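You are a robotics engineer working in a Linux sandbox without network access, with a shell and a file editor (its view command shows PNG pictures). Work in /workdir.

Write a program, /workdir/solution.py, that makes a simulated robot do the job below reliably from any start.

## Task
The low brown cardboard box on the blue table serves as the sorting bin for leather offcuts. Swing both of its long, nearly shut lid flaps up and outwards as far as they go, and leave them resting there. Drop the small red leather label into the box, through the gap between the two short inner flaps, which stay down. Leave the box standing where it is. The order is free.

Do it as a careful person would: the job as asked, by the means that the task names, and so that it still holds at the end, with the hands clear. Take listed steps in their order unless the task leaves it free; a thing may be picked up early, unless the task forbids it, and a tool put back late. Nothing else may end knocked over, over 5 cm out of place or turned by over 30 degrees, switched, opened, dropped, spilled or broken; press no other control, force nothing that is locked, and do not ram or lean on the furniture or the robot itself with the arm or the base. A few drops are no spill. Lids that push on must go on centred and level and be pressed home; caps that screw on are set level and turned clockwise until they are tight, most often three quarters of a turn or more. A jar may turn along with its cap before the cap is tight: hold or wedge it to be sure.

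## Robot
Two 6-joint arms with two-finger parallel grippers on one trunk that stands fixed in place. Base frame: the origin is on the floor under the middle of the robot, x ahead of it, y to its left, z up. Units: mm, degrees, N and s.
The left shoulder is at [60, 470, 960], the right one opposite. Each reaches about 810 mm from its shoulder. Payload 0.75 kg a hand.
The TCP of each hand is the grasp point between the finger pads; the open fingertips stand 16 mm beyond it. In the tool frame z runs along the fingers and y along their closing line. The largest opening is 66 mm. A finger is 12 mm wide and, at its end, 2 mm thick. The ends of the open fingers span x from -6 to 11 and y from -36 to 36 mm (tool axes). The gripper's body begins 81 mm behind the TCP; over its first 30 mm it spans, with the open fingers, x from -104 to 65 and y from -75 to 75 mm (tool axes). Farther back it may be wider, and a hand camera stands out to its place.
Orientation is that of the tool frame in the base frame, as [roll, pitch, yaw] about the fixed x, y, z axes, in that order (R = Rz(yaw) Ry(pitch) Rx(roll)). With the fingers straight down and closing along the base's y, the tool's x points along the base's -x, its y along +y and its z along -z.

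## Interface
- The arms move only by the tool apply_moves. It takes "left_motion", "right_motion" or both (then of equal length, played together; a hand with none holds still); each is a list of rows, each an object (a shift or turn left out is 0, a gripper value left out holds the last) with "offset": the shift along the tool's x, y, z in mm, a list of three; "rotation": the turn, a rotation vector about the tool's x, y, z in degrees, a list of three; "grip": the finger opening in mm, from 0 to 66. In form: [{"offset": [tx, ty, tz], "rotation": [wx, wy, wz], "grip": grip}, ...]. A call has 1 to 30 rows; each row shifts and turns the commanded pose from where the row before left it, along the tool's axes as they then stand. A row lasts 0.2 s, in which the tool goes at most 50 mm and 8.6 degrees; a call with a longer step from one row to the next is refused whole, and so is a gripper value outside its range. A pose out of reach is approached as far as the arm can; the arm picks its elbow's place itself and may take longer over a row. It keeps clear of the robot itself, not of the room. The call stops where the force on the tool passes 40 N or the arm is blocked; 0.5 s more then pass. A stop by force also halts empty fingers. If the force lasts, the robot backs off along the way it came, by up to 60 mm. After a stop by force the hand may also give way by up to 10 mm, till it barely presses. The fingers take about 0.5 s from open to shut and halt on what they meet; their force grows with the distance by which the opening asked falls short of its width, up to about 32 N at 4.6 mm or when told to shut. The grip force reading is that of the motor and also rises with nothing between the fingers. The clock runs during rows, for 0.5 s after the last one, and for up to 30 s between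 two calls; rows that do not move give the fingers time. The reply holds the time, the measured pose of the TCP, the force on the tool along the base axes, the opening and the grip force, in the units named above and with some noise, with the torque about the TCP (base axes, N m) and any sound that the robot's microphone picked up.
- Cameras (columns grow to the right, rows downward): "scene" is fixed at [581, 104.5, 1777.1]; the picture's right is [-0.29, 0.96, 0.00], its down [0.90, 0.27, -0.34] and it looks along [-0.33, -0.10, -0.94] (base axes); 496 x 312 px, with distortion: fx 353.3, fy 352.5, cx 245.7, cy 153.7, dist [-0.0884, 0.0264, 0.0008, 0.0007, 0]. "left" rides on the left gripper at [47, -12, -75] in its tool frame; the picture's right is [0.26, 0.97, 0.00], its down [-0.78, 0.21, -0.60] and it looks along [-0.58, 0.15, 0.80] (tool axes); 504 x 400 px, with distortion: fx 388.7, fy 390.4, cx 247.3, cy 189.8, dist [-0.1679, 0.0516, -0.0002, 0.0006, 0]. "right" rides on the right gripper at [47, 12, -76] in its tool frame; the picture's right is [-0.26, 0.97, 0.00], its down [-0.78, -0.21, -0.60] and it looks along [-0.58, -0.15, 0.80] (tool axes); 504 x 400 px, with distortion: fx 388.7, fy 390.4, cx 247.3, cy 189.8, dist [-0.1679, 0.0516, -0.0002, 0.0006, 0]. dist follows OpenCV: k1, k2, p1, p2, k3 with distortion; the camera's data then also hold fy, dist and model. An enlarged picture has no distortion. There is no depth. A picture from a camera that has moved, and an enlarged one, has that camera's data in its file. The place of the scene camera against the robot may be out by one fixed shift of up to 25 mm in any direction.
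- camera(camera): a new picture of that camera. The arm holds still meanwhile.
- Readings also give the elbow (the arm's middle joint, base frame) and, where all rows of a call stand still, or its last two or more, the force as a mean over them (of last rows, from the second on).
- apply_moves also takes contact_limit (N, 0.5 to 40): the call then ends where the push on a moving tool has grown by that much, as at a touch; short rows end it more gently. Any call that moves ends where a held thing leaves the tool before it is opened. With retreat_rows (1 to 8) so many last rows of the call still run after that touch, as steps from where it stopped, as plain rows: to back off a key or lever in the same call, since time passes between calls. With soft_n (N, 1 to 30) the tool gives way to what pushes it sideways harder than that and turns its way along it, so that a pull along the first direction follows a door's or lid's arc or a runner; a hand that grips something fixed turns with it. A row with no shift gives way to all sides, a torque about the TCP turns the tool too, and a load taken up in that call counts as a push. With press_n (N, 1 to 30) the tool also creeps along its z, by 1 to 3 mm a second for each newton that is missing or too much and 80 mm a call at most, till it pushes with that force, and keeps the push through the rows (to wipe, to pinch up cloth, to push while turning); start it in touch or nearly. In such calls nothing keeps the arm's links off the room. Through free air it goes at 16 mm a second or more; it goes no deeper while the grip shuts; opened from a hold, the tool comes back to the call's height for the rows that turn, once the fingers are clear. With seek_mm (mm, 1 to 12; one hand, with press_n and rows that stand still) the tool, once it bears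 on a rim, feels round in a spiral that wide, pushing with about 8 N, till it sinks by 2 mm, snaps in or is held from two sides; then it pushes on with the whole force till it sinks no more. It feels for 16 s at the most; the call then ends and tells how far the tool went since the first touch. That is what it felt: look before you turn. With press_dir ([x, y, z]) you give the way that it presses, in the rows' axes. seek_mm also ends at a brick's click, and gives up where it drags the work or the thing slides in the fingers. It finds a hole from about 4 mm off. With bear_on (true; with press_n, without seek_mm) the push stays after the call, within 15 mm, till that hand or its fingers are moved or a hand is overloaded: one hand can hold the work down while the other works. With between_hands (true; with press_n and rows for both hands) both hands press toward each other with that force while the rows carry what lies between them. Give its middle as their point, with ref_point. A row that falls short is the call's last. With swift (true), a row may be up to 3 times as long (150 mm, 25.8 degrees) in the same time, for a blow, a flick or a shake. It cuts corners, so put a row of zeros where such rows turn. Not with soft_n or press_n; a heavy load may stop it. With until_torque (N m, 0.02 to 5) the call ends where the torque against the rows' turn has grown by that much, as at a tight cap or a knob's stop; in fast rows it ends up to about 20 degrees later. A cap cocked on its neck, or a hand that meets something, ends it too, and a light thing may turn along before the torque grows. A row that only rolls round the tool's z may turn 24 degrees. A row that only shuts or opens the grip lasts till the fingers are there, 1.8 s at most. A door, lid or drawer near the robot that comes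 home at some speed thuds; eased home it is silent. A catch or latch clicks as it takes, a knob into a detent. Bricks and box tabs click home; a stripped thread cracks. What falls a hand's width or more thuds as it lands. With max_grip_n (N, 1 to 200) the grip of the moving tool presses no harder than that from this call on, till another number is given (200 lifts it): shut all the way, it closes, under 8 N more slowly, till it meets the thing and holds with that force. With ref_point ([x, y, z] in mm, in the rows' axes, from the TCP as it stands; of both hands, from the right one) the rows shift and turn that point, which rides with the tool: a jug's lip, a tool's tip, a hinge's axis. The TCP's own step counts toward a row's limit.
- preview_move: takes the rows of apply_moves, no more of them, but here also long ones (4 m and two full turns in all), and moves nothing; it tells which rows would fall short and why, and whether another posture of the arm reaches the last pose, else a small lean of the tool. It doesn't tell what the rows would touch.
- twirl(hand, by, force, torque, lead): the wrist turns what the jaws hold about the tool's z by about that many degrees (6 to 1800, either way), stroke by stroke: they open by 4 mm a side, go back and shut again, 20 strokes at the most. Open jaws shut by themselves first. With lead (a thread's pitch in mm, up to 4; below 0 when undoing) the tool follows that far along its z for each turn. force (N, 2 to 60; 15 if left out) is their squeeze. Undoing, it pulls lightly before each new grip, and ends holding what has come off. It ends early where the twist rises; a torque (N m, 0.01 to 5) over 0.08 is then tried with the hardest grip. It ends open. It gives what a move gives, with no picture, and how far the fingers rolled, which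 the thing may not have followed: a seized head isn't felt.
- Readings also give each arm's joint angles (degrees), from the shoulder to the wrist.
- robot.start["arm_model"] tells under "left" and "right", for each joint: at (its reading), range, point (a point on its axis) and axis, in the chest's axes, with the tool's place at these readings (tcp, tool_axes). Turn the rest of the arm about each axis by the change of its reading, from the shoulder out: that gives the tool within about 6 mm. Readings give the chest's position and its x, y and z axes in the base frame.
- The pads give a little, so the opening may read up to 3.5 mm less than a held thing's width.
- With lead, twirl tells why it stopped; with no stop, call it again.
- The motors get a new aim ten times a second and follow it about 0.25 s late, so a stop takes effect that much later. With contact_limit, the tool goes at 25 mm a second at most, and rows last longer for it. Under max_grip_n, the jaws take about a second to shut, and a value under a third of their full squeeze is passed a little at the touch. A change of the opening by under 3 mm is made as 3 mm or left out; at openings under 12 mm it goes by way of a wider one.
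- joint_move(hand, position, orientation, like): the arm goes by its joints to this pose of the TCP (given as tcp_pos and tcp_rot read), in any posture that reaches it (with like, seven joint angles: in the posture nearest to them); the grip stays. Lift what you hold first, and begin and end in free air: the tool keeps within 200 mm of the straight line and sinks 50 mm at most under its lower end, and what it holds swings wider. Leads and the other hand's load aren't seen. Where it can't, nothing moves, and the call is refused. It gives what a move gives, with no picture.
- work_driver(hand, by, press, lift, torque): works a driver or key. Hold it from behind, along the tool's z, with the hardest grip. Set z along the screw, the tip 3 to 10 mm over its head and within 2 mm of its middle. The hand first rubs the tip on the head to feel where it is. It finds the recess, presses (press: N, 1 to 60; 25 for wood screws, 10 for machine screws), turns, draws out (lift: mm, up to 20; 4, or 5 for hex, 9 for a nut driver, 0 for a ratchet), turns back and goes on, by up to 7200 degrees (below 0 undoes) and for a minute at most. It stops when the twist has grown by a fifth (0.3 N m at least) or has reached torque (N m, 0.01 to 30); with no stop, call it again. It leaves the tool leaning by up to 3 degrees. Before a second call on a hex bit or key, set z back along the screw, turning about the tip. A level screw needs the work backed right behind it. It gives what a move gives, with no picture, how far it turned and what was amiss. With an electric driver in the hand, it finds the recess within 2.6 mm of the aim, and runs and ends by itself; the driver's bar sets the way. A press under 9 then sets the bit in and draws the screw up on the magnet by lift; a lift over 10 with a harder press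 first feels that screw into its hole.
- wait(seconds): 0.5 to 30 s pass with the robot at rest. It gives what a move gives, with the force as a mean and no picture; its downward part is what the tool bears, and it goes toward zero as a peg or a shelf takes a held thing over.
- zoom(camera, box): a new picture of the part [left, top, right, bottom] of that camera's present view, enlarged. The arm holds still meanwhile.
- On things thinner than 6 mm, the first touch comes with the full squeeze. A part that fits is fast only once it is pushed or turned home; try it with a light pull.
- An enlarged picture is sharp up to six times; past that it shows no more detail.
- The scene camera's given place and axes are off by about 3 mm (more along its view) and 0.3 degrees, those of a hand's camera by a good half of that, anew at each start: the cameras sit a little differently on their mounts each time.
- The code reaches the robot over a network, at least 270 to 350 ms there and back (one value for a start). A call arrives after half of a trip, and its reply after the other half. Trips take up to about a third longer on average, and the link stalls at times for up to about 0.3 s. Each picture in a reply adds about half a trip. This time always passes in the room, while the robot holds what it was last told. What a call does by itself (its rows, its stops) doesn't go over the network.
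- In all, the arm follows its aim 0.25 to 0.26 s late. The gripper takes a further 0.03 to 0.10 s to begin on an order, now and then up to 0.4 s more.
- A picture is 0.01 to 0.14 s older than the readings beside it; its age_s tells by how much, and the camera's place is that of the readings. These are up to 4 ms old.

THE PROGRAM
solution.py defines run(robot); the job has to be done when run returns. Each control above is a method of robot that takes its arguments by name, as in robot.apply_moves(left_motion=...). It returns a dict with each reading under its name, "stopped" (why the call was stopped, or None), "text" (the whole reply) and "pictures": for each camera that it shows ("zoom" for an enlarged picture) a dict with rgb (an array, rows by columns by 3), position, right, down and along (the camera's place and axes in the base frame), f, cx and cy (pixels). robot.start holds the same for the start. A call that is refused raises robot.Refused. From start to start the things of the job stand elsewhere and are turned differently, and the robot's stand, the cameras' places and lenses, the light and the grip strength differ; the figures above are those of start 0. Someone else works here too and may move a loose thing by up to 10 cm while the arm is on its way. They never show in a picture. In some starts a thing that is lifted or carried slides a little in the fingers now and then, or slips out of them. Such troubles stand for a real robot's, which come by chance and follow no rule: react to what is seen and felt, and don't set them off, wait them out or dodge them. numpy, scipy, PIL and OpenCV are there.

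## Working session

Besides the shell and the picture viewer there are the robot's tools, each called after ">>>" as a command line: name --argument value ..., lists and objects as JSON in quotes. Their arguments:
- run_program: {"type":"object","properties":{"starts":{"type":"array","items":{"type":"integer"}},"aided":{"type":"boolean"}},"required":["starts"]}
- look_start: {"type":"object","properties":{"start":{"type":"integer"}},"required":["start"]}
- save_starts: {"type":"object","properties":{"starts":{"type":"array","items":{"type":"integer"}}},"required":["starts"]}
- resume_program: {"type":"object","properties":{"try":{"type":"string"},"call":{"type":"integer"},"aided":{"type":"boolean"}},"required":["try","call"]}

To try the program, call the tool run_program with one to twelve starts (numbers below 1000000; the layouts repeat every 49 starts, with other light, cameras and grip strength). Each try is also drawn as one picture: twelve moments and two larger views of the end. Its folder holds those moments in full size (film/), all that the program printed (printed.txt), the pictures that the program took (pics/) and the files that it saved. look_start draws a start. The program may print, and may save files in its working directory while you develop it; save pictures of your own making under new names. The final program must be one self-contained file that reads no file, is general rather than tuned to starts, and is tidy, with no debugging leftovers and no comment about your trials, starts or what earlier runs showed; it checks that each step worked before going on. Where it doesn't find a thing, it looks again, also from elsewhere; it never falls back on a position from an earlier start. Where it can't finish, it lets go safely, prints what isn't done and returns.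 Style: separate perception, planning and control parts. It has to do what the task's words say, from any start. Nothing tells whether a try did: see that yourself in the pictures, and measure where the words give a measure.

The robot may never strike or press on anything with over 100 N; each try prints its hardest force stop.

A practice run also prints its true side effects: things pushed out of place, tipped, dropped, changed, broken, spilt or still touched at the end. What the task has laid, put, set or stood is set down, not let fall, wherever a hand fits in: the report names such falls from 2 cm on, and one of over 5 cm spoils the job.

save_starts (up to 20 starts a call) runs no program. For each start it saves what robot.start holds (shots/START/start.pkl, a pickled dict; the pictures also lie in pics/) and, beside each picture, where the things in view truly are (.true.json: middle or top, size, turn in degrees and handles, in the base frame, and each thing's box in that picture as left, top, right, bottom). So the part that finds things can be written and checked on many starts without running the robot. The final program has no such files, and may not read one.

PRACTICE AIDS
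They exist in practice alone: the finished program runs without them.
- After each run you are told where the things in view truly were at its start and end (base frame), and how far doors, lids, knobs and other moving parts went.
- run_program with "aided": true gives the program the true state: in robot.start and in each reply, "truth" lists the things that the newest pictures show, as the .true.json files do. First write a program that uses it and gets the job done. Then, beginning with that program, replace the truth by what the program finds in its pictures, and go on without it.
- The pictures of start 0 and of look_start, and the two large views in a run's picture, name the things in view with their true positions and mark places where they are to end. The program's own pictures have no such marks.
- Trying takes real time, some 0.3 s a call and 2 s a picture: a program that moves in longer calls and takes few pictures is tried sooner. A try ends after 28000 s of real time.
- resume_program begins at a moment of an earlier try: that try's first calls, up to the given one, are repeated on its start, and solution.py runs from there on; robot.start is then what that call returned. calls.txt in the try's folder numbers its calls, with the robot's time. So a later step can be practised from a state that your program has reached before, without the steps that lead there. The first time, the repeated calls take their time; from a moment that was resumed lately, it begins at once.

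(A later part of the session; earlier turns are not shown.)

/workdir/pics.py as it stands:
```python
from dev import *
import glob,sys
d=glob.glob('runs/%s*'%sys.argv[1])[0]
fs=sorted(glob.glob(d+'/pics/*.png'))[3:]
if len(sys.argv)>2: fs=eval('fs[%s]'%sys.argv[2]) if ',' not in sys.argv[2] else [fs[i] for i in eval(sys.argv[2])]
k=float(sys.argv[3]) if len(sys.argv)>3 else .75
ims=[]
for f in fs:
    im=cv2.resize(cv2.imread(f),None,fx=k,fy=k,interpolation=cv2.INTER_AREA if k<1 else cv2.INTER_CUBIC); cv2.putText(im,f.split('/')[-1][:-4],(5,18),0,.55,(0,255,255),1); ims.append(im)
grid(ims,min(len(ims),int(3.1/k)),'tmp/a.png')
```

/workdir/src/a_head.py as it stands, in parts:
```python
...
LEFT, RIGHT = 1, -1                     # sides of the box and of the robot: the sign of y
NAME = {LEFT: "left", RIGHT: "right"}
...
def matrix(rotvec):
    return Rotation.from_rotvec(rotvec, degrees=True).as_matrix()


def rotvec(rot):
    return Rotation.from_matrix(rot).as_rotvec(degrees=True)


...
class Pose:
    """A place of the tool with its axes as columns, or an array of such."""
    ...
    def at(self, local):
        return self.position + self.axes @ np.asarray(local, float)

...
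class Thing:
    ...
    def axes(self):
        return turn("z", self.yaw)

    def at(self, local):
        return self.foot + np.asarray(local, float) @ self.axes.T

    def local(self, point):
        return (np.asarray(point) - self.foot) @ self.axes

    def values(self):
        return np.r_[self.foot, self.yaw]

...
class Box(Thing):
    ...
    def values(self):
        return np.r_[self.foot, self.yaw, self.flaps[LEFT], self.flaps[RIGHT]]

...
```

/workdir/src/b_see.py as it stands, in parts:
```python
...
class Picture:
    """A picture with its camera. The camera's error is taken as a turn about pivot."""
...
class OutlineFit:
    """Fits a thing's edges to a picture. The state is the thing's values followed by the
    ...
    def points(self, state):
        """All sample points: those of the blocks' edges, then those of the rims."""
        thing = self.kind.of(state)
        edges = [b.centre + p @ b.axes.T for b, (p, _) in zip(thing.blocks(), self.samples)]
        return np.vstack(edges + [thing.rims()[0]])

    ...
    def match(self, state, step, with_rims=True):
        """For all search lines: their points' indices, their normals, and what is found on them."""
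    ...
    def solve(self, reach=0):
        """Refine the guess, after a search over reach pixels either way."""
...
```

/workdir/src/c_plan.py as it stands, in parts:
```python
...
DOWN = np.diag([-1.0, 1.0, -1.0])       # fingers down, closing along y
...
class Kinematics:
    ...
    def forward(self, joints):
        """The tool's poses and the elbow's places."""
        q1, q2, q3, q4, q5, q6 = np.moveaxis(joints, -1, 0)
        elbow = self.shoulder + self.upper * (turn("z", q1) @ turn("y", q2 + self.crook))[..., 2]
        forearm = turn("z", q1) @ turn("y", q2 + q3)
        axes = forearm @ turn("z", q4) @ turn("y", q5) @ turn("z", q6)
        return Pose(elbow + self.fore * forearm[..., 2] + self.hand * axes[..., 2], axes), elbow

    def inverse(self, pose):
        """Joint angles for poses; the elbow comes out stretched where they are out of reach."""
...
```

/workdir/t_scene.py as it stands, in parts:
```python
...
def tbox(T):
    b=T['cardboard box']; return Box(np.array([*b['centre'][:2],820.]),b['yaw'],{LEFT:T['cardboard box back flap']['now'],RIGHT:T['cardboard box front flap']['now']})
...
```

```bash
cd /workdir; for s in 15 37 35; do grep -n "Grasp" -A19 runs/010_start$s/printed.txt | cut -c1-220 | sed 's/np.float64//g; s/ lag .*//'; echo; done; head -18 runs/010_start35/printed.txt | cut -c1-200 | sed 's/np.float64//g; s/ lag .*//'; python pics.py 010_start35 10:22 .75
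```

```text
19:[27] 0.0 Grasp(heading=(0.0), lean=(0.0))
20-[29]   fit [ 456.1 -420.6  823.1  107.3] err [-0.4 -0.2  0.6] sp [4.5 2.1 2.2 2.9 1.2 1.8 2.8] 1.00 100
21-[30] 45 miss [3.1 2.1 4.5] [ 0.3 -0.5  0.4] gap 54.0 F [3.8, -0.3, 6.4]
22-[31]   fit [ 454.8 -423.3  821.7  107.1] err [-0.5 -0.1  0.6] sp [1.5 1.  0.7 1.7 1.  1.3 1.7] 1.00 100
23-[32] 12 miss [ 0.3  0.2 -0.6] [ 0.2 -0.1  0.1] gap 54.0 F [2.0, -0.4, 4.5]
24-[33]   fit [ 454.9 -424.7  821.4  107. ] err [-0.9 -0.2  0.7] sp [0.4 0.3 0.3 0.9 0.6 0.8 0.9] 1.00 100
25-[34] 8 miss [-1.5  5.3 -0.3] [0.7 0.1 0.1] gap 54.0 F [3.8, 1.9, 5.9]
26-[39] touch miss [-0.9  4.8 -1.3] [ 1.   0.3 -0. ] gap 54.2 F [-8.5, -2.1, 3.4]
27-[39] [(845.1, 5.9), (842.1, 6.1), (839.0, 6.5), (836.4, 5.7), (836.1, 13.2), (836.1, 3.4)]
28-[40]   fit [ 455.2 -424.8  821.4  107. ] err [-1.2 -0.2  0.7] sp [0.2 0.2 0.3 0.9 0.6 0.7 0.9] 1.00 95
29-[42] gap 35.6 7.9 box [470.0, -137.0, 866.0] -1.0 tilt 0 L 60.0 R -60.6 lab [456.0, -424.0, 822.0] 108.0 0
30-[44] gap 35.6 box [470.0, -137.0, 866.0] -1.0 tilt 0 L 60.0 R -60.6 lab [456.0, -456.0, 873.0] 108.0 1
31-[45] 10.923850322143057 [  0.  60. 104.] ((31.870643070213188), (19.85075557213348), (12.0), (9.671289227076869))
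32-[48]   fit [ 470.8 -137.6  823.4   -0.    60.   -60. ] err [-1.4 -1.9  1.2] sp [1.3 2.7 1.5 0.4 1.  0.9 0.7 0.6 0.5] 0.84 51
33-[48] gap 35.6 box [470.0, -137.0, 866.0] -1.0 tilt 0 L 60.0 R -60.6 lab [473.0, -88.0, 1014.0] -91.0 20
34-[52] drop miss [-1.1 -0.6  1.5] [-0.1 -0.  -0. ] gap 35.6 F [-15.4, -13.3, -4.0]
35-[53]   fit [ 471.6 -137.6  824.5   -0.1   60.   -60. ] err [-1.2 -1.9  1.5] sp [0.6 4.  0.6 0.3 1.  1.  0.5 1.  0.3] 1.00 21
36-[53] gap 35.6 box [470.0, -137.0, 866.0] -1.0 tilt 0 L 60.0 R -60.6 lab [470.0, -70.0, 928.0] -91.0 20
37-[56] box [470.0, -137.0, 866.0] -1.0 tilt 0 L 60.0 R -60.6 lab [470.0, -66.0, 827.0] -90.0 0
38-[58] 14.910091843264528 Swing(side=-1, place=(-90.0), first_lean=(20.0), first_pitch=(30.0), last_lean=(25.0), last_pitch=(0.0))

19:[27] 37.858631515402124 Grasp(heading=(90.0), lean=(25.0))
20-[30]   fit [ 437.  -317.7  825.1   18.5] err [-0.6 -0.4  2.9] sp [4.8 1.1 1.7 3.  0.7 1.  2.8] 1.00 100
21-[31] 45 miss [3.9 4.3 4. ] [ 0.6 -0.6  0.3] gap 66.0 F [2.7, -0.5, 5.8]
22-[32]   fit [ 436.7 -320.1  822.7   18.3] err [-1.1 -0.8  2.9] sp [1.1 0.5 0.5 1.7 0.5 0.8 1.7] 1.00 100
23-[33] 12 miss [-1.4 -0.2  0.1] [-0.3 -0.3 -0.1] gap 66.0 F [3.3, -0.3, 4.9]
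24-[34]   fit [ 436.7 -321.5  821.8   18.1] err [-1.5 -1.   3. ] sp [0.3 0.2 0.3 1.  0.4 0.5 0.9] 1.00 100
25-[35] 8 miss [-2.5  1.7 -1.1] [-0.1  0.1  0.3] gap 66.0 F [-9.2, -1.0, 3.8]
26-[39] touch miss [-1.4  1.2  3.8] [0.2 0.2 0.3] gap 66.0 F [-3.7, -0.1, 0.1]
27-[39] [(845.5, 3.8), (843.5, 4.2), (842.4, 7.0), (842.4, 13.0), (842.4, 0.1)]
28-[40]   fit [ 437.2 -321.6  822.2   18.2] err [-1.5 -1.2  2.9] sp [0.3 0.3 0.4 1.  0.5 0.5 0.9] 1.00 79
29-[42] gap 53.1 10.2 box [469.0, -151.0, 866.0] -1.0 tilt 0 L 60.0 R -60.6 lab [431.0, -322.0, 821.0] 20.0 0
30-[44] gap 53.1 box [469.0, -151.0, 866.0] -1.0 tilt 0 L 60.0 R -60.6 lab [439.0, -362.0, 857.0] 19.0 0
31-[45] 11.09231603284559 [  0.  60. 110.] ((36.73036177476272), (21.3206030878581), (14.60951094193015), (4.397863717755643))
32-[47]   fit [ 467.8 -149.7  815.8   -0.1   60.   -59.9] err [-2.3 -1.   3.2] sp [2.  2.7 2.3 0.4 1.  1.  1.3 1.  0.7] 0.79 27
33-[47] gap 53.1 box [469.0, -151.0, 866.0] -1.0 tilt 0 L 60.0 R -60.6 lab [456.0, -84.0, 1021.0] 80.0 58
34-[49] drop miss [ 0.9 -0.2 -1.1] [ 0.4 -0.2 -0.2] gap 53.1 F [2.0, 2.4, 5.4]
35-[50]   fit [ 469.4 -149.7  814.7   -0.1   60.   -59.9] err [-2.  -1.   3.8] sp [0.7 4.  0.7 0.3 1.  1.  0.9 1.  0.5] 0.86 18
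36-[50] gap 53.1 box [469.0, -151.0, 866.0] -1.0 tilt 0 L 60.0 R -60.6 lab [473.0, -85.0, 929.0] 81.0 57
37-[53] box [469.0, -151.0, 866.0] -1.0 tilt 0 L 60.0 R -60.6 lab [491.0, -103.0, 827.0] 90.0 0
38-[55] 12.049483113171908 Swing(side=-1, place=(-65.0), first_lean=(20.0), first_pitch=(20.0), last_lean=(25.0), last_pitch=(0.0))

19:[26] 45.58784962019403 Grasp(heading=(90.0), lean=(-30.0))
20-[28]   fit [ 490.6 -178.5  819.7  139.1] err [ 0.2 -0.7  2.3] sp [5.4 5.8 1.8 2.9 2.5 2.3 2.9] 1.00 119
21-[29] 45 miss [-0.4  0.5  1.4] [0.4 0.6 0. ] gap 65.9 F [1.2, 0.3, 5.4]
22-[30]   fit [ 489.7 -179.   819.4  139.2] err [ 0.1 -0.7  2.3] sp [1.7 1.8 0.6 1.7 1.6 1.6 1.7] 1.00 100
23-[31] 12 miss [-0.4  1.6 -0.5] [ 0.1 -0.2 -0.2] gap 65.9 F [1.7, 0.0, 5.1]
24-[32]   fit [ 489.6 -179.5  819.   139.2] err [-0.1 -0.6  2.3] sp [0.5 0.5 0.3 0.9 0.9 0.9 0.9] 1.00 100
25-[33] 8 miss [-1.2  1.8 -0.9] [-0.  -0.1  0. ] gap 65.9 F [2.6, 1.6, 6.3]
26-[37] touch miss [-2.1  2.6  0.8] [ 0.5 -0.2  0.1] gap 65.9 F [3.9, 2.5, 0.5]
27-[37] [(842.7, 6.3), (839.5, 5.3), (836.4, 5.6), (836.2, 11.6), (836.4, 0.5)]
28-[38]   fit [ 489.2 -179.3  818.8  139.2] err [-0.2 -0.6  2.2] sp [0.3 0.3 0.3 0.9 0.9 0.8 0.9] 0.92 88
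29-[40] gap 53.6 7.8 box [519.0, -11.0, 866.0] -1.0 tilt 0 L 60.0 R -63.1 lab [487.0, -179.0, 822.0] 139.0 0
30-[42] gap 53.6 box [519.0, -11.0, 866.0] -1.0 tilt 0 L 60.0 R -63.1 lab [492.0, -192.0, 877.0] 139.0 0
31-[43] 32.16483881633001 [  0.  80. 128.] ((15.377433294144339), (18.780339908307607), (14.946467526072116), (57.81913720045659))
32-[45]   fit [517.2  -1.5 821.5  -0.1  60.  -61.7] err [-1.7 -0.4  2.7] sp [0.8 3.8 1.9 0.4 1.  0.5 0.4 0.4 0.6] 0.88 78
33-[45] gap 53.6 box [519.0, -11.0, 866.0] -1.0 tilt 0 L 60.0 R -63.1 lab [489.0, 53.0, 1014.0] -140.0 65
34-[48] drop miss [-0.8 -1.3  1.1] [-0.1  0.3 -0.1] gap 53.6 F [-13.5, -23.0, -1.4]
35-[49]   fit [516.4  -6.4 820.9  -0.   59.9 -62.7] err [-2.4 -0.1  2.4] sp [0.7 2.4 1.  0.3 1.  0.3 0.2 0.2 0.5] 0.92 76
36-[49] gap 53.6 box [519.0, -11.0, 866.0] -1.0 tilt 0 L 60.0 R -63.1 lab [519.0, 73.0, 948.0] -142.0 64
37-[52] box [519.0, -11.0, 866.0] -1.0 tilt 0 L 60.0 R -63.1 lab [552.0, 64.0, 827.0] -164.0 0
38-[54] inf Swing(side=-1, place=(-40.0), first_lean=(10.0), first_pitch=(0.0), last_lean=(-30.0), last_pitch=(0.0))

[2] reset miss [-0.2  0.  -0.4] [0.  0.1 0. ] gap 65.9 F [-0.6, 0.4, 4.5]
[2] 17.36414263365905 Swing(side=1, place=(-115.0), first_lean=(40.0), first_pitch=(0.0), last_lean=(64.0), last_pitch=(15.0))
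[4]   fit [521.5 -12.8 817.   -0.  -60.2 -60.2] err [ 0.4 -1.3  2.4] sp [0.7 1.3 0.8 0.4 0.2 0.5 0.1 0.1 0.4] 0.95 232
[5] -45 miss [2.  1.  2.9] [ 0.3 -0.2  0. ] gap 65.9 F [-12.7, -11.4, -3.4]
[6]   fit [520.7 -12.5 816.6  -0.  -60.2 -60.1] err [ 0.3 -1.2  2.3] sp [0.9 0.9 1.1 0.3 0.2 0.9 0.2 0.2 0.3] 0.98 133
[7] -15 miss [-0.6 -0.   0.5] [-0.2 -0.2 -0.5] gap 65.9 F [-12.0, -12.8, -2.9]
[8]   fit [520.7 -12.3 816.9  -0.  -60.2 -59.9] err [ 0.2 -1.   2.3] sp [1.1 1.  1.8 0.3 0.4 0.8 0.4 0.2 0.3] 0.89 109
[9] in miss [ 0.8 -0.7 -1.8] [-0.2  0.1  0.1] gap 65.9 F [-13.0, -14.3, -2.2]
[10] box [520.0, -14.0, 866.0] 0.0 tilt 0 L -1.2 R -62.8 lab [493.0, -184.0, 821.0] 139.0 0
[11] box [520.0, -14.0, 866.0] 0.0 tilt 0 L 50.1 R -62.8 lab [493.0, -184.0, 821.0] 139.0 0
[12] 48 [ 0.3 -0.5  4.7] box [520.0, -14.0, 866.0] 0.0 tilt 0 L 50.6 R -62.8 lab [493.0, -184.0, 821.0] 139.0 0
[14] 50 [1.1 0.1 0.5] box [520.0, -14.0, 866.0] 0.0 tilt 0 L 54.7 R -62.9 lab [493.0, -184.0, 821.0] 139.0 0
[16] 52 [ 0.  -0.3 -6.1] box [520.0, -14.0, 866.0] 0.0 tilt 0 L 60.0 R -62.9 lab [493.0, -184.0, 821.0] 139.0 0
[18] 54 [-0.3  0.8 -1.6] box [519.0, -13.0, 866.0] 0.0 tilt 0 L 60.0 R -62.9 lab [493.0, -184.0, 821.0] 139.0 0
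[20] 56 [-1.   0.2  1.7] box [519.0, -13.0, 866.0] 0.0 tilt 0 L 60.0 R -63.0 lab [493.0, -184.0, 821.0] 139.0 0
[22] 58 [-0.7  0.5  4.9] box [519.0, -12.0, 866.0] -1.0 tilt 0 L 60.0 R -63.0 lab [493.0, -184.0, 821.0] 139.0 0
[24] 60 [-0.4  0.5  5.7] box [519.0, -11.0, 868.0] -1.0 tilt 1 L 60.0 R -63.0 lab [493.0, -184.0, 821.0] 139.0 0
[26] box [519.0, -11.0, 866.0] -1.0 tilt 0 L 60.0 R -63.1 lab [493.0, -184.0, 821.0] 139.0 0
```

View /workdir/tmp/a.png

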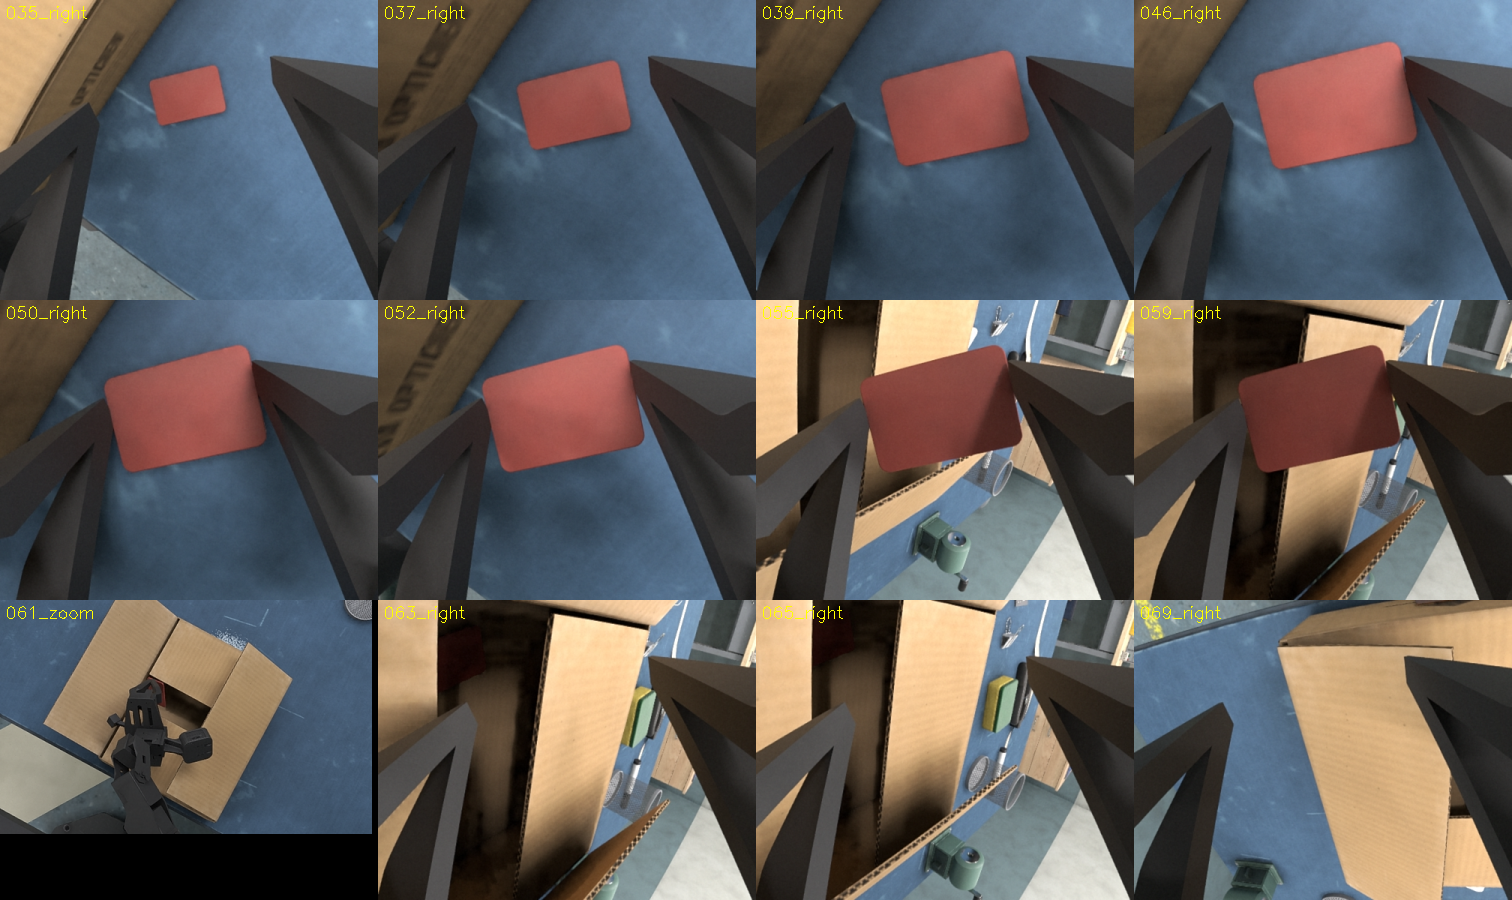

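```bash
cd /workdir; cat > t_lag.py <<'EOF'
import sys,glob
from t_plan import *
np.set_printoptions(precision=2,suppress=True,linewidth=200)
def rd(r,n): return Pose(np.array(r[n+'_tcp_pos']),Rotation.from_euler('xyz',r[n+'_tcp_rot'],degrees=True).as_matrix())
def data(d,side):
    L=pickle.load(open(d+'/log.pkl','rb')); n=NAME[side]; k=K[side]; cmd=rd(L[0],n); out=[]; qm0=k.inverse(cmd)
    for r in L[1:]:
        name,kw=r['call']
        if name=='joint_move' and kw['hand']==n: cmd=Pose(np.array(kw['position']),Rotation.from_euler('xyz',kw['orientation'],degrees=True).as_matrix()); qm0=k.inverse(rd(r,n))
        if name!='apply_moves' or n+'_motion' not in kw: continue
        Q=[k.inverse(cmd)]
        for row in kw[n+'_motion']:
            cmd=Pose(cmd.at(row.get('offset',[0,0,0])),cmd.axes@matrix(row.get('rotation',[0,0,0]))); Q.append(k.inverse(cmd))
        if r['stopped']: break
        Q=np.array(Q); qm=k.inverse(rd(r,n)); out.append(dict(Q=Q,qm=qm,qm0=qm0,F=r[n+'_ft_force'],j=np.array(r[n+'_joint angles'])[[0,1,3,4,5,6]])); qm0=qm
    return out
def loads(k,q):
    def U(q):
        p,e=k.forward(q); w=p.at([0,0,-200]); return (.9*p.at([-5,0,-125])[2]+.7*(w[2]+e[2])/2+.3*w[2]+.8*(e[2]))*9.81e-3
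    return np.array([(U(q+.01*d)-U(q))/np.radians(.01) for d in np.eye(6)])
if __name__=='__main__':
  for d in sys.argv[1:]:
    D=data(d,RIGHT); print(d,len(D))
    if d.endswith('35'): D=D[:40]
    for j in range(6):
        X=[];Y=[];V=[]
        for o in D:
            Q=o['Q'][:,j]; mv=o['qm'][j]-o['qm0'][j]; last=Q[-1]-Q[max(len(Q)-3,0)]; dq=np.diff(Q)
            if abs(mv)>.25 and mv*last>0 and (np.all(dq*mv>=0) or abs(last)>2):
                g=loads(K[RIGHT],o['qm'])[j]; s=np.sign(mv); X.append([s,s*abs(g),g]); Y.append(o['qm'][j]-Q[-1]); V.append(abs(dq[-1]))
        X=np.array(X);Y=np.array(Y);V=np.array(V)
        c=np.linalg.solve(X.T@X+np.diag([1e-3,.02,.02]),X.T@Y); res=Y-X@c
        print(' q%d n%d'%(j+1,len(Y)),'coef',c,'rms %.2f'%res.std(),'g',X[:,2].min().round(2),X[:,2].max().round(2),' +:',np.percentile(Y[X[:,0]>0],[10,50,90]),' -:',np.percentile(Y[X[:,0]<0],[10,50,90]),'fast/slow',(res*X[:,0])[V>.8].mean().round(2),(res*X[:,0])[V<=.8].mean().round(2))
EOF
python t_lag.py runs/009_start13 runs/009_start37 runs/010_start15 runs/010_start37 runs/010_start35
```

```text
runs/009_start13 47
 q1 n27 coef [-0.17  0.    0.  ] rms 0.19 g 0.0 0.0  +: [-0.25 -0.18 -0.03]  -: [0.05 0.16 0.37] fast/slow -0.14 0.04
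 q2 n27 coef [-0.87 -0.03 -0.08] rms 0.21 g -11.75 -4.92  +: [-0.64 -0.49 -0.05]  -: [1.34 2.01 2.27] fast/slow -0.06 0.06
 q3 n27 coef [-0.11 -0.07  0.04] rms 0.37 g -5.01 -3.74  +: [-1.13 -0.5  -0.27]  -: [-0.2   0.27  0.83] fast/slow -0.15 0.14
 q4 n25 coef [-0.21  0.13 -0.9 ] rms 0.37 g -0.38 0.29  +: [-0.68 -0.13  0.22]  -: [-0.12  0.26  0.68] fast/slow -0.25 0.06
 q5 n32 coef [-0.46  0.6  -0.95] rms 0.24 g -0.36 0.15  +: [-0.37 -0.07  0.21]  -: [0.25 0.63 0.76] fast/slow -0.07 0.11
 q6 n30 coef [-0.21 -0.81 -3.62] rms 0.32 g -0.04 0.02  +: [-0.62 -0.25  0.1 ]  -: [-0.19  0.23  0.8 ] fast/slow -0.16 0.09
runs/009_start37 51
 q1 n24 coef [-0.17  0.    0.  ] rms 0.16 g 0.0 0.0  +: [-0.36 -0.11 -0.03]  -: [0.01 0.23 0.32] fast/slow -0.11 0.06
 q2 n25 coef [-0.72 -0.04 -0.08] rms 0.20 g -11.2 -4.96  +: [-0.63 -0.34 -0.03]  -: [1.25 1.76 2.06] fast/slow -0.01 0.0
 q3 n29 coef [-0.48  0.02 -0.03] rms 0.30 g -4.92 -3.52  +: [-0.69 -0.29  0.08]  -: [0.4  0.49 0.78] fast/slow -0.16 0.13
 q4 n21 coef [ 0.3  -1.26 -0.  ] rms 0.27 g -0.31 0.29  +: [-0.35 -0.02  0.38]  -: [-0.28  0.09  0.37] fast/slow -0.22 0.01
 q5 n27 coef [-0.37  0.2  -0.18] rms 0.23 g -0.31 0.15  +: [-0.36 -0.09  0.04]  -: [0.03 0.46 0.67] fast/slow -0.03 0.04
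 q6 n27 coef [-0.15 -0.11 -0.12] rms 0.20 g -0.03 0.02  +: [-0.48 -0.2   0.08]  -: [-0.13  0.15  0.33] fast/slow -0.09 0.05
runs/010_start15 51
 q1 n28 coef [-0.16  0.    0.  ] rms 0.24 g 0.0 0.0  +: [-0.36 -0.1   0.04]  -: [-0.02  0.24  0.35] fast/slow -0.15 0.04
 q2 n30 coef [-0.72 -0.04 -0.08] rms 0.28 g -10.75 -4.91  +: [-0.74 -0.42 -0.15]  -: [1.27 1.7  2.31] fast/slow 0.02 -0.01
 q3 n28 coef [-0.91  0.09 -0.02] rms 0.34 g -4.94 -3.66  +: [-0.87 -0.46 -0.07]  -: [0.13 0.54 1.18] fast/slow -0.07 0.04
 q4 n30 coef [-0.27  0.03 -0.54] rms 0.33 g -0.38 0.32  +: [-0.65 -0.38  0.19]  -: [0.01 0.32 0.87] fast/slow -0.02 0.02
 q5 n33 coef [-0.35  0.91 -0.84] rms 0.21 g -0.31 0.13  +: [-0.43 -0.25  0.25]  -: [0.06 0.4  0.6 ] fast/slow -0.08 0.13
 q6 n32 coef [-0.23 -0.41 -1.73] rms 0.29 g -0.04 0.02  +: [-0.57 -0.08  0.21]  -: [0.   0.32 0.55] fast/slow -0.1 0.08
runs/010_start37 49
 q1 n24 coef [-0.1  0.   0. ] rms 0.19 g 0.0 0.0  +: [-0.26 -0.17 -0.04]  -: [-0.1   0.1   0.28] fast/slow -0.1 0.05
 q2 n28 coef [-1.01 -0.01 -0.08] rms 0.24 g -11.13 -6.87  +: [-0.8  -0.45 -0.08]  -: [1.5  1.77 2.01] fast/slow 0.04 -0.03
 q3 n23 coef [-1.92  0.33 -0.04] rms 0.30 g -4.92 -3.56  +: [-0.74 -0.32  0.12]  -: [0.22 0.57 0.96] fast/slow -0.07 0.05
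 q4 n17 coef [ 0.54 -2.36  0.29] rms 0.25 g -0.31 0.29  +: [-0.33 -0.1   0.33]  -: [-0.13  0.03  0.56] fast/slow -0.17 0.01
 q5 n28 coef [-0.35  0.46 -0.38] rms 0.26 g -0.32 0.16  +: [-0.43 -0.09  0.1 ]  -: [0.01 0.36 0.71] fast/slow -0.09 0.1
 q6 n28 coef [-0.08  0.87 -1.01] rms 0.21 g -0.03 0.02  +: [-0.51 -0.2   0.11]  -: [-0.3  -0.    0.24] fast/slow -0.16 0.07
runs/010_start35 49
 q1 n20 coef [-0.16  0.    0.  ] rms 0.16 g 0.0 0.0  +: [-0.21 -0.08  0.01]  -: [0.03 0.18 0.37] fast/slow 0.0 -0.0
 q2 n25 coef [-1.5   0.04 -0.08] rms 0.54 g -12.49 -7.11  +: [-0.79 -0.39  0.21]  -: [1.46 1.86 2.44] fast/slow 0.08 -0.1
 q3 n20 coef [-1.28  0.22 -0.02] rms 0.52 g -5.15 -3.83  +: [-0.53 -0.27  0.04]  -: [-0.12  0.12  1.11] fast/slow 0.2 -0.25
 q4 n23 coef [ 0.14 -0.36 -0.1 ] rms 0.43 g -0.42 0.3  +: [-0.46  0.1   0.57]  -: [-0.49 -0.03  0.4 ] fast/slow -0.22 0.05
 q5 n29 coef [-0.21 -1.66  1.12] rms 0.60 g -0.54 0.15  +: [-0.44 -0.25  1.28]  -: [0.09 0.49 0.95] fast/slow -0.07 0.13
 q6 n25 coef [-0.07  1.77 -5.71] rms 0.35 g -0.04 0.01  +: [-0.09  0.28  0.94]  -: [-0.16  0.14  0.66] fast/slow 0.02 -0.01
```

```bash
cd /workdir; cat > t_lag2.py <<'EOF'
from t_lag import *
from scipy.optimize import least_squares
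for d in sys.argv[1:]:
    L=pickle.load(open(d+'/log.pkl','rb')); k=K[RIGHT]; c0=rd(L[0],'right'); D=data(d,RIGHT)
    if d.endswith('35'): D=D[:33]
    ends=k.forward(np.array([o['Q'][-1] for o in D]))[0]; QM=np.array([o['qm'] for o in D]); G=np.array([loads(k,q) for q in QM])
    S=np.zeros((len(D),6))
    for i,o in enumerate(D):
        for j in range(6):
            Q=o['Q'][:,j]; mv=o['qm'][j]-o['qm0'][j]; last=Q[-1]-Q[max(len(Q)-3,0)]; dq=np.diff(Q)
            if abs(mv)>.25 and mv*last>0 and (np.all(dq*mv>=0) or abs(last)>2): S[i,j]=np.sign(mv)
    def res(x,pr=False):
        R=matrix(x[3:]); q=k.inverse(Pose(c0.position+x[:3]+(ends.position-c0.position)@R.T,R@ends.axes)); out=[]
        for j in range(6):
            m=S[:,j]!=0; X=np.c_[S[m,j],G[m,j]] if j in(1,2,3,4) else S[m,j][:,None]; Y=(QM-q)[m,j]
            if j==1: X=np.c_[X,S[m,j]*abs(G[m,j])]
            c=np.linalg.lstsq(X,Y,rcond=None)[0]; out.append(Y-X@c)
            if pr: print('  q',j+1,c,'rms %.2f'%out[-1].std(), np.round(out[-1]*S[m,j],1)[:24] if j in(0,5) else '')
        return np.concatenate(out)
    x=least_squares(res,np.zeros(6),diff_step=None,loss='soft_l1',f_scale=.2).x; print(d,x,L[0]['right_tcp_rot'],rotvec(DOWN@c0.axes.T)); res(x,True)
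    if d.endswith('15'):
        for o,s in zip(D[:30],S): print(o['qm']-o['qm0'],o['Q'][-1]-o['Q'][0],len(o['Q'])-1,'lag',o['qm']-o['Q'][-1])
EOF
python t_lag2.py runs/009_start13 runs/010_start15 runs/010_start37 runs/010_start35
```

```text
runs/009_start13 [-1.35 -0.79  5.75  0.73 -0.62 -0.03] [-179.6, -0.3, 180.0] [ 0.4 -0.3 -0. ]
  q 1 [-0.19] rms 0.10 [-0.   0.1 -0.2 -0.  -0.1  0.1  0.1 -0.  -0.1  0.1  0.   0.   0.1 -0.1  0.   0.1 -0.1 -0.  -0.1 -0.2 -0.1  0.1  0.2 -0.1]
  q 2 [-0.43 -0.14 -0.08] rms 0.17 
  q 3 [-0.52 -0.09] rms 0.24 
  q 4 [-0.15 -0.53] rms 0.24 
  q 5 [-0.35 -0.1 ] rms 0.21 
  q 6 [-0.19] rms 0.23 [-0.1 -0.  -0.1  0.1  0.1 -0.6  0.3  0.1 -0.1 -0.3  0.2  0.5 -0.4 -0.2 -0.1  0.3 -0.2  0.1  0.3  0.3 -0.2  0.   0.1 -0.1]
runs/010_start15 [-1.36 -0.57  5.09  0.73 -0.74  0.  ] [-179.6, -0.4, 180.0] [ 0.4 -0.4 -0. ]
  q 1 [-0.19] rms 0.14 [-0.   0.2 -0.3 -0.2  0.1 -0.1 -0.1 -0.   0.1 -0.   0.   0.3  0.1  0.2 -0.3 -0.1  0.1  0.  -0.1 -0.  -0.1  0.   0.  -0.1]
  q 2 [-0.46 -0.15 -0.07] rms 0.21 
  q 3 [-0.46 -0.11] rms 0.31 
  q 4 [-0.25 -0.54] rms 0.16 
  q 5 [-0.24 -0.18] rms 0.20 
  q 6 [-0.2] rms 0.21 [ 0.1  0.  -0.4  0.2  0.   0.   0.1 -0.2 -0.3 -0.1  0.1  0.5  0.3 -0.  -0.2 -0.2  0.   0.4 -0.2 -0.1  0.3 -0.4  0.1  0.1]
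[ -9.96  10.32 -11.72  15.58 -12.25  -7.78] [-10.21  11.1  -12.89  15.93 -12.44  -7.86] 6 lag [ 0.24 -0.78  1.17 -0.36  0.18  0.08]
[ -3.51   9.9    6.52   3.31 -13.45  -6.86] [ -3.24   9.87   7.85   2.97 -13.68  -6.97] 4 lag [-0.03 -0.76 -0.15 -0.01  0.42  0.19]
[ 1.71  2.32  1.53 -0.38 -4.92  0.6 ] [ 2.17  2.04  1.49 -0.92 -4.85  1.36] 1 lag [-0.49 -0.49 -0.11  0.53  0.35 -0.57]
[ 0.43 -0.35  0.09 -0.31  0.2   0.11] [ 0.29 -2.33 -0.68 -0.03  0.92  0.17] 1 lag [-0.36  1.5   0.66  0.25 -0.36 -0.62]
[ 2.4   3.58  0.8  -0.02 -5.45  1.53] [ 2.07  5.66  1.59  0.47 -5.83  0.86] 5 lag [-0.02 -0.59 -0.14 -0.24  0.02  0.04]
[  4.16   7.15 -18.5    9.91  -0.36   3.96] [  4.35   6.97 -19.34  10.07  -0.72   4.06] 10 lag [-0.22 -0.41  0.71 -0.41  0.38 -0.05]
[  2.92   5.7    0.95  12.41 -15.01  -7.03] [  2.92   5.69   2.01  12.65 -14.99  -7.5 ] 8 lag [-0.23 -0.4  -0.35 -0.64  0.37  0.42]
[ 0.14  0.39  0.57  1.53 -0.87 -1.44] [ 0.11  0.31  0.76  1.46 -1.13 -1.35] 1 lag [-0.2  -0.32 -0.53 -0.58  0.63  0.33]
[ 0.18  0.18  0.66  0.64 -1.17 -0.39] [ 0.03  0.13  0.58  0.8  -1.02 -0.73] 1 lag [-0.05 -0.26 -0.45 -0.74  0.48  0.66]
[ 0.04 -0.01  0.9   1.05 -1.11 -1.12] [-0.12  0.15  0.33  1.06 -0.61 -1.19] 1 lag [ 0.12 -0.41  0.11 -0.76 -0.02  0.74]
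[-0.1   0.6  -0.53  1.23 -0.03 -1.2 ] [-0.1   0.35 -0.72  0.96 -0.25 -0.99] 1 lag [ 0.11 -0.17  0.31 -0.49  0.2   0.53]
[ 0.    0.08 -0.04  0.68 -0.57 -0.91] [ 0.21 -0.78  1.05  0.72 -0.97 -0.76] 1 lag [-0.09  0.69 -0.78 -0.53  0.6   0.38]
[ 0.01  0.05  1.66  1.3  -1.53 -1.23] [ 0.08  0.92  1.37  1.07 -1.14 -0.87] 1 lag [-0.15 -0.18 -0.49 -0.3   0.22  0.01]
[ 0.03  0.05  0.12  0.56 -0.37 -0.17] [ 0.09  0.21  0.21  0.85 -0.34 -0.71] 1 lag [-0.21 -0.34 -0.57 -0.59  0.2   0.56]
[ -2.85  -7.2   -6.85 -11.74  16.87  12.18] [ -3.31  -9.54  -7.61 -12.35  16.88  12.52] 10 lag [0.26 2.   0.19 0.02 0.19 0.21]
[ -46.    -15.47   40.65  -33.77    7.79 -148.93] [ -45.7   -13.27   40.73  -34.41    7.92 -148.49] 29 lag [-0.04 -0.2   0.11  0.65  0.07 -0.23]
[  6.43   3.68   5.99  -1.3  -12.52   7.26] [  6.44   3.88   6.65  -1.55 -12.96   7.59] 3 lag [-0.05 -0.41 -0.55  0.91  0.5  -0.56]
[ 1.58  3.17  3.06  0.09 -5.94  1.97] [ 1.63  3.12  3.   -0.09 -5.7   2.2 ] 4 lag [-0.1  -0.35 -0.49  1.09  0.26 -0.79]
[ 0.06  0.35  0.39  1.23 -0.56 -0.47] [-0.42  0.45  0.15  2.   -0.43 -1.29] 1 lag [ 0.38 -0.45 -0.24  0.31  0.13  0.02]
[-0.13  0.36  0.12  0.21 -0.25 -0.17] [ 0.    0.34  0.15  0.01 -0.49 -0.02] 1 lag [ 0.25 -0.43 -0.27  0.51  0.38 -0.13]
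[-0.01  0.47 -0.04  0.01 -0.43 -0.03] [ 0.    0.35  0.14  0.01 -0.49 -0.02] 1 lag [ 0.24 -0.31 -0.46  0.51  0.44 -0.14]
[-0.02  0.36  0.03  0.01 -0.39 -0.04] [ 0.    0.35  0.14  0.01 -0.49 -0.02] 1 lag [ 0.22 -0.3  -0.57  0.51  0.55 -0.17]
[-0.01  0.01  0.05  0.03 -0.16 -0.03] [ 0.    0.36  0.13  0.01 -0.49 -0.02] 1 lag [ 0.2  -0.65 -0.65  0.53  0.87 -0.18]
[-0.05 -0.02  0.04  0.12  0.01 -0.12] [ 0.2  -0.65 -0.65  0.53  0.87 -0.18] 1 lag [-0.05 -0.02  0.04  0.12  0.01 -0.12]
[ 0.09  0.05 -0.15  0.49  0.17 -0.11] [0. 0. 0. 0. 0. 0.] 3 lag [ 0.04  0.03 -0.11  0.62  0.17 -0.23]
[ 0.04  0.   -0.    0.02 -0.09 -0.07] [0. 0. 0. 0. 0. 0.] 3 lag [ 0.08  0.04 -0.12  0.64  0.08 -0.3 ]
[-3.9  -5.47 -2.94 -1.79  8.82 -2.67] [-3.99 -6.99 -3.6  -2.02  9.16 -2.91] 5 lag [ 0.17  1.56  0.54  0.87 -0.25 -0.07]
[ 21.09  -0.3  -33.24  10.07  14.6  148.21] [ 21.44   1.25 -32.56  10.87  13.95 148.39] 30 lag [-0.18  0.01 -0.14  0.07  0.4  -0.25]
[ 12.15  17.44 -19.82   5.75   8.52  83.2 ] [ 11.86  16.75 -18.22   5.76   7.81  82.7 ] 16 lag [ 0.11  0.71 -1.74  0.05  1.1   0.24]
[  1.21   2.78  10.3    1.23 -13.38  -2.52] [  1.38   3.8    9.43   1.89 -12.86  -2.81] 8 lag [-0.07 -0.31 -0.87 -0.61  0.59  0.53]
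runs/010_start37 [-1.37 -1.33  4.56  0.52 -0.53  0.06] [-179.7, -0.4, 180.0] [ 0.3 -0.4 -0. ]
  q 1 [-0.16] rms 0.09 [ 0.1  0.1 -0.1 -0.1 -0.1 -0.1 -0.1  0.1  0.2 -0.1  0.   0.1 -0.1 -0.  -0.   0.  -0.2 -0.1  0.   0.   0.1  0.1  0.1  0.1]
  q 2 [-0.8  -0.14 -0.04] rms 0.24 
  q 3 [-0.48 -0.08] rms 0.32 
  q 4 [-0.12 -0.27] rms 0.12 
  q 5 [-0.25  0.08] rms 0.25 
  q 6 [-0.15] rms 0.20 [ 0.1 -0.2  0.1  0.   0.1  0.2  0.6  0.3  0.1 -0.1  0.  -0.1 -0.1 -0.1  0.3 -0.2 -0.3 -0.1 -0.   0.2 -0.3  0.  -0.2 -0.2]
runs/010_start35 [-1.28 -1.28  6.14  0.45 -0.43  0.11] [-179.5, -0.3, -180.0] [ 0.5 -0.3 -0. ]
  q 1 [-0.15] rms 0.10 [ 0.2 -0.2  0.  -0.1 -0.1 -0.   0.1  0.1 -0.   0.2  0.1 -0.  -0.1 -0.1  0.1 -0.1]
  q 2 [-0.82 -0.12 -0.03] rms 0.36 
  q 3 [-0.3  -0.12] rms 0.62 
  q 4 [0.04 0.11] rms 0.31 
  q 5 [-0.37  0.76] rms 0.32 
  q 6 [-0.06] rms 0.48 [ 0.2  0.2  0.2  0.   0.4  0.2 -0.   0.5  0.7 -0.4 -0.2  0.3 -0.1 -0.5 -0.4 -0.3 -0.3 -0.4 -1.3  1.5 -0.9  0.6 -0.1]
```

```bash
cd /workdir; cat > t_drift.py <<'EOF'
from t_scene import *
np.set_printoptions(precision=2,suppress=True,linewidth=200)
def offs(pic,box,side):
    o=OutlineFit(pic,box,np.zeros(3),np.ones(9)); index,normals,offsets,found,_=o.match(o.prior,1)
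    P=o.points(o.prior); out=np.full(len(P),np.nan); keep=found&(side*box.local(P[index])[:,1]<90)
    out[index[keep]]=(offsets*np.linalg.norm(P[index]-pic.position,axis=1)/pic.focal[0])[keep]; return out
for d in sys.argv[1:]:
    L=pickle.load(open(d+'/log.pkl','rb')); ref=None; print(d)
    for i,r in enumerate(L):
        if 'zoom' not in r['pictures']:
            if r['pictures']: ref=None
            continue
        T={t['name']:t for t in r['truth']}
        if 'cardboard box back flap' not in T or 'cardboard box front flap' not in T: continue
        tb=tbox(T); pic=Picture(r['pictures']['zoom']); side=RIGHT if tb.flaps[RIGHT]>0 else LEFT
        if ref is None:
            f=OutlineFit(pic,tb,np.zeros(3),[20,20,20,2,6,6,.3,.3,.3]).solve(20); ref=offs(pic,f.thing,side); print('  ref',f.thing.values()-tb.values(),f.count,'%.2f'%f.support,f.spread[4:6]); continue
        dd=offs(pic,f.thing,side)-ref; dd=dd[np.isfinite(dd)]; sm=np.abs(np.median(sliding_window_view(dd,9),axis=1))
        g=OutlineFit(pic,f.thing,f.error,[3,3,3,1,6,6,.1,.1,.1]).solve()
        print('    ',i,tb.flaps[side],T['cardboard box']['centre'],len(dd),np.percentile(abs(dd),[50,75,90]),np.percentile(sm,[75,90]),(g.thing.values()-f.thing.values())[:4],'%.1f'%g.thing.flaps[side])
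EOF
python t_drift.py runs/009_start13 runs/010_start15 runs/010_start37 runs/010_start35
```

```text
runs/009_start13
  ref [-14.91   1.84   1.09  -0.05  -0.34  -0.13] 218 0.95 [0.95 0.54]
     15 56.0 [470.0, -94.0, 866.0] 164 [0.04 0.07 0.13] [0.03 0.05] [-0.19 -0.06 -0.09 -0.01] 55.7
     17 59.6 [470.0, -94.0, 866.0] 163 [0.05 0.09 0.13] [0.05 0.07] [-0.15 -0.01  0.03 -0.02] 59.2
     19 60.0 [470.0, -94.0, 867.0] 163 [0.25 0.49 1.21] [0.3  1.18] [-0.06  0.46  0.88 -0.03] 60.2
     21 60.0 [470.0, -92.0, 868.0] 164 [1.46 1.94 3.41] [1.75 3.19] [-0.33  1.66  1.7  -0.14] 61.0
     23 60.0 [470.0, -92.0, 870.0] 163 [2.15 2.56 5.51] [2.41 5.46] [-0.32  2.23  2.29 -0.15] 62.7
     25 60.0 [470.0, -89.0, 875.0] 161 [ 4.69  5.2  12.66] [ 5.04 12.59] [-0.46  4.27  3.33 -0.07] 68.3
     27 60.0 [470.0, -88.0, 877.0] 133 [3.54 5.86 6.02] [5.86 5.95] [-0.49  4.99  3.87 -0.08] 69.8
  ref [-15.08   2.51   0.     0.4    0.12  -0.08] 221 0.97 [0.95 0.57]
  ref [-14.18   2.6    0.73  -0.16  -0.19  -1.52] 239 0.93 [1.38 1.83]
     68 55.0 [466.0, -91.0, 866.0] 175 [0.04 0.08 0.14] [0.04 0.05] [-0.07 -0.1   0.08  0.01] 53.0
     70 57.4 [466.0, -91.0, 866.0] 175 [0.03 0.07 0.11] [0.03 0.05] [-0.05 -0.15  0.1   0.02] 54.7
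     72 60.0 [466.0, -91.0, 866.0] 175 [0.03 0.06 0.12] [0.03 0.05] [-0.01 -0.25  0.14  0.03] 56.5
     74 60.0 [466.0, -92.0, 868.0] 173 [1.   2.03 2.32] [2.02 2.23] [-0.11 -1.07  1.35  0.19] 57.8
     76 60.0 [466.0, -93.0, 870.0] 171 [1.77 4.08 4.39] [4.07 4.3 ] [-0.11 -1.8   2.66  0.3 ] 58.8
     78 60.0 [466.0, -94.0, 873.0] 169 [2.89 7.41 7.63] [7.42 7.58] [-0.18 -3.06  4.24  0.48] 59.7
     80 60.0 [466.0, -96.0, 877.0] 130 [ 3.85  5.69 13.42] [5.   5.99] [-0.5  -5.29  5.98  0.77] 60.8
     83 60.0 [464.0, -97.0, 866.0] 169 [2.59 5.32 6.4 ] [5.39 6.48] [-1.79 -3.95 -0.17  0.35] 59.6
runs/010_start15
  ref [-11.68  -0.26   5.06   0.16   0.11  -0.24] 206 0.94 [0.9  0.73]
     16 52.8 [470.0, -138.0, 866.0] 135 [0.03 0.07 0.1 ] [0.02 0.04] [ 0.02  0.06 -0.01 -0.  ] 52.6
     18 54.2 [470.0, -138.0, 866.0] 134 [0.05 0.08 0.12] [0.04 0.06] [0.02 0.09 0.05 0.01] 54.2
     20 55.8 [470.0, -138.0, 866.0] 135 [0.04 0.07 0.11] [0.04 0.07] [0.03 0.1  0.09 0.01] 55.7
     22 55.9 [470.0, -138.0, 866.0] 135 [0.03 0.06 0.12] [0.04 0.07] [0.02 0.11 0.08 0.01] 55.7
     24 60.0 [470.0, -138.0, 866.0] 135 [0.07 0.13 0.28] [0.12 0.28] [0.02 0.2  0.15 0.01] 59.8
     26 60.0 [470.0, -137.0, 866.0] 135 [0.84 1.22 1.51] [1.22 1.5 ] [-0.27  0.94  0.34 -0.14] 60.1
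  ref [-12.2   -0.8    4.4    0.05   0.34  -0.09] 168 0.91 [1.28 0.88]
  ref [-13.19  -1.29   6.53   0.33   1.3   -2.69] 210 0.92 [2.83 2.31]
     72 52.2 [470.0, -139.0, 866.0] 154 [0.03 0.07 0.09] [0.03 0.04] [-0.07 -0.35  0.29 -0.01] 48.7
     74 53.5 [470.0, -139.0, 866.0] 154 [0.03 0.07 0.1 ] [0.02 0.03] [-0.06 -0.44  0.26 -0.01] 49.7
     76 55.5 [470.0, -139.0, 866.0] 154 [0.03 0.06 0.11] [0.03 0.04] [-0.09 -0.48  0.31 -0.01] 51.3
     78 57.9 [470.0, -139.0, 866.0] 154 [0.03 0.06 0.1 ] [0.02 0.03] [-0.1  -0.58  0.24 -0.01] 53.1
     80 60.0 [470.0, -139.0, 866.0] 154 [0.03 0.07 0.1 ] [0.03 0.05] [-0.11 -0.62  0.22 -0.01] 54.5
     82 60.0 [470.0, -140.0, 868.0] 151 [0.45 1.65 1.83] [1.72 1.78] [-0.11 -1.08  1.68 -0.03] 56.9
     85 60.0 [469.0, -139.0, 866.0] 154 [0.3  0.5  0.66] [0.43 0.5 ] [-0.13 -0.48 -0.32  0.13] 56.0
runs/010_start37
  ref [-2.01  8.71  0.26 -0.24 -0.12 -0.16] 222 0.98 [0.8  0.53]
     16 54.9 [470.0, -154.0, 866.0] 163 [0.03 0.06 0.09] [0.03 0.04] [-0.36  0.04  0.15 -0.01] 54.6
     18 56.0 [470.0, -154.0, 866.0] 163 [0.03 0.06 0.09] [0.03 0.05] [-0.34  0.05  0.2  -0.01] 55.7
     20 57.3 [470.0, -154.0, 866.0] 163 [0.04 0.08 0.13] [0.03 0.08] [-0.32  0.08  0.22 -0.01] 56.9
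     22 60.0 [470.0, -154.0, 866.0] 163 [0.05 0.1  0.17] [0.06 0.13] [-0.31  0.12  0.25 -0.01] 59.5
     24 60.0 [469.0, -152.0, 867.0] 163 [1.34 2.12 2.64] [2.14 2.52] [-0.87  1.49  1.01 -0.46] 60.0
     26 60.0 [469.0, -151.0, 868.0] 163 [1.91 2.79 4.14] [2.59 4.06] [-0.76  2.31  2.55 -0.51] 61.3
  ref [-1.83  7.94  0.16  0.32 -0.24 -0.21] 242 0.99 [0.93 0.52]
  ref [-1.84  8.27 -0.   -0.45  0.12 -1.76] 242 0.95 [1.64 2.09]
     70 53.1 [469.0, -153.0, 866.0] 165 [0.02 0.05 0.09] [0.01 0.03] [-0.33 -0.08  0.15  0.  ] 50.9
     72 55.3 [469.0, -153.0, 866.0] 165 [0.03 0.05 0.07] [0.03 0.04] [-0.32 -0.16  0.1   0.01] 52.7
     74 57.3 [469.0, -153.0, 866.0] 165 [0.02 0.06 0.09] [0.02 0.03] [-0.3  -0.24  0.11  0.02] 54.3
     76 58.6 [469.0, -153.0, 866.0] 165 [0.03 0.05 0.08] [0.03 0.05] [-0.28 -0.22  0.07  0.03] 55.5
     78 60.0 [469.0, -153.0, 867.0] 165 [0.22 0.68 0.88] [0.77 0.83] [-0.29 -0.53  0.43  0.06] 57.0
     80 60.0 [469.0, -154.0, 869.0] 163 [0.8  2.99 3.17] [3.05 3.13] [-0.36 -1.28  1.48  0.14] 58.4
     83 60.0 [469.0, -153.0, 866.0] 165 [0.24 0.37 0.47] [0.34 0.43] [-0.52 -0.04 -0.07  0.04] 58.3
runs/010_start35
  ref [ 10.48 -12.48  -1.26   0.09  -0.23   0.04] 189 0.94 [1.08 0.59]
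     15 54.8 [520.0, -14.0, 866.0] 144 [0.03 0.06 0.1 ] [0.03 0.04] [-0.    0.01  0.18 -0.  ] 54.4
     17 60.0 [520.0, -14.0, 866.0] 144 [0.04 0.09 0.16] [0.04 0.08] [-0.12  0.1   0.57  0.01] 59.1
     19 60.0 [519.0, -13.0, 866.0] 142 [0.89 1.12 1.37] [1.08 1.36] [-0.6   0.77  0.36 -0.22] 59.3
     21 60.0 [519.0, -13.0, 866.0] 140 [1.07 1.39 1.79] [1.33 1.78] [-0.73  0.97  0.51 -0.3 ] 59.2
     23 60.0 [519.0, -12.0, 866.0] 138 [1.75 2.44 3.28] [2.33 3.25] [-1.06  1.7   0.58 -0.62] 59.2
     25 60.0 [519.0, -11.0, 869.0] 135 [2.48 4.71 5.81] [4.8  5.89] [-1.15  3.43  2.69 -0.61] 60.5
  ref [ 10.62 -12.8   -0.56   0.28  -0.52   0.04] 210 0.99 [1.31 0.62]
  ref [ 11.2  -12.05  -0.14   0.43  -0.02  -3.36] 216 1.00 [1.36 3.89]
     70 60.0 [537.0, -26.0, 866.0] 152 [0.03 0.04 0.07] [0.02 0.03] [ 0.14 -0.14 -0.21  0.01] 60.4
     72 60.0 [537.0, -26.0, 866.0] 152 [0.03 0.05 0.08] [0.02 0.03] [ 0.16 -0.14 -0.27  0.01] 60.4
     74 60.0 [537.0, -26.0, 866.0] 152 [0.02 0.04 0.07] [0.02 0.03] [ 0.17 -0.15 -0.36  0.01] 60.4
     76 60.0 [537.0, -26.0, 866.0] 151 [0.03 0.05 0.07] [0.02 0.03] [ 0.15 -0.14 -0.26  0.01] 60.4
     78 60.0 [537.0, -26.0, 866.0] 152 [0.03 0.05 0.07] [0.02 0.03] [ 0.16 -0.14 -0.25  0.01] 60.4
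     80 60.0 [537.0, -26.0, 866.0] 152 [0.02 0.05 0.08] [0.02 0.04] [ 0.15 -0.13 -0.25  0.02] 60.4
     83 60.0 [537.0, -26.0, 866.0] 152 [0.03 0.05 0.08] [0.02 0.03] [ 0.15 -0.15 -0.32  0.01] 60.4
```

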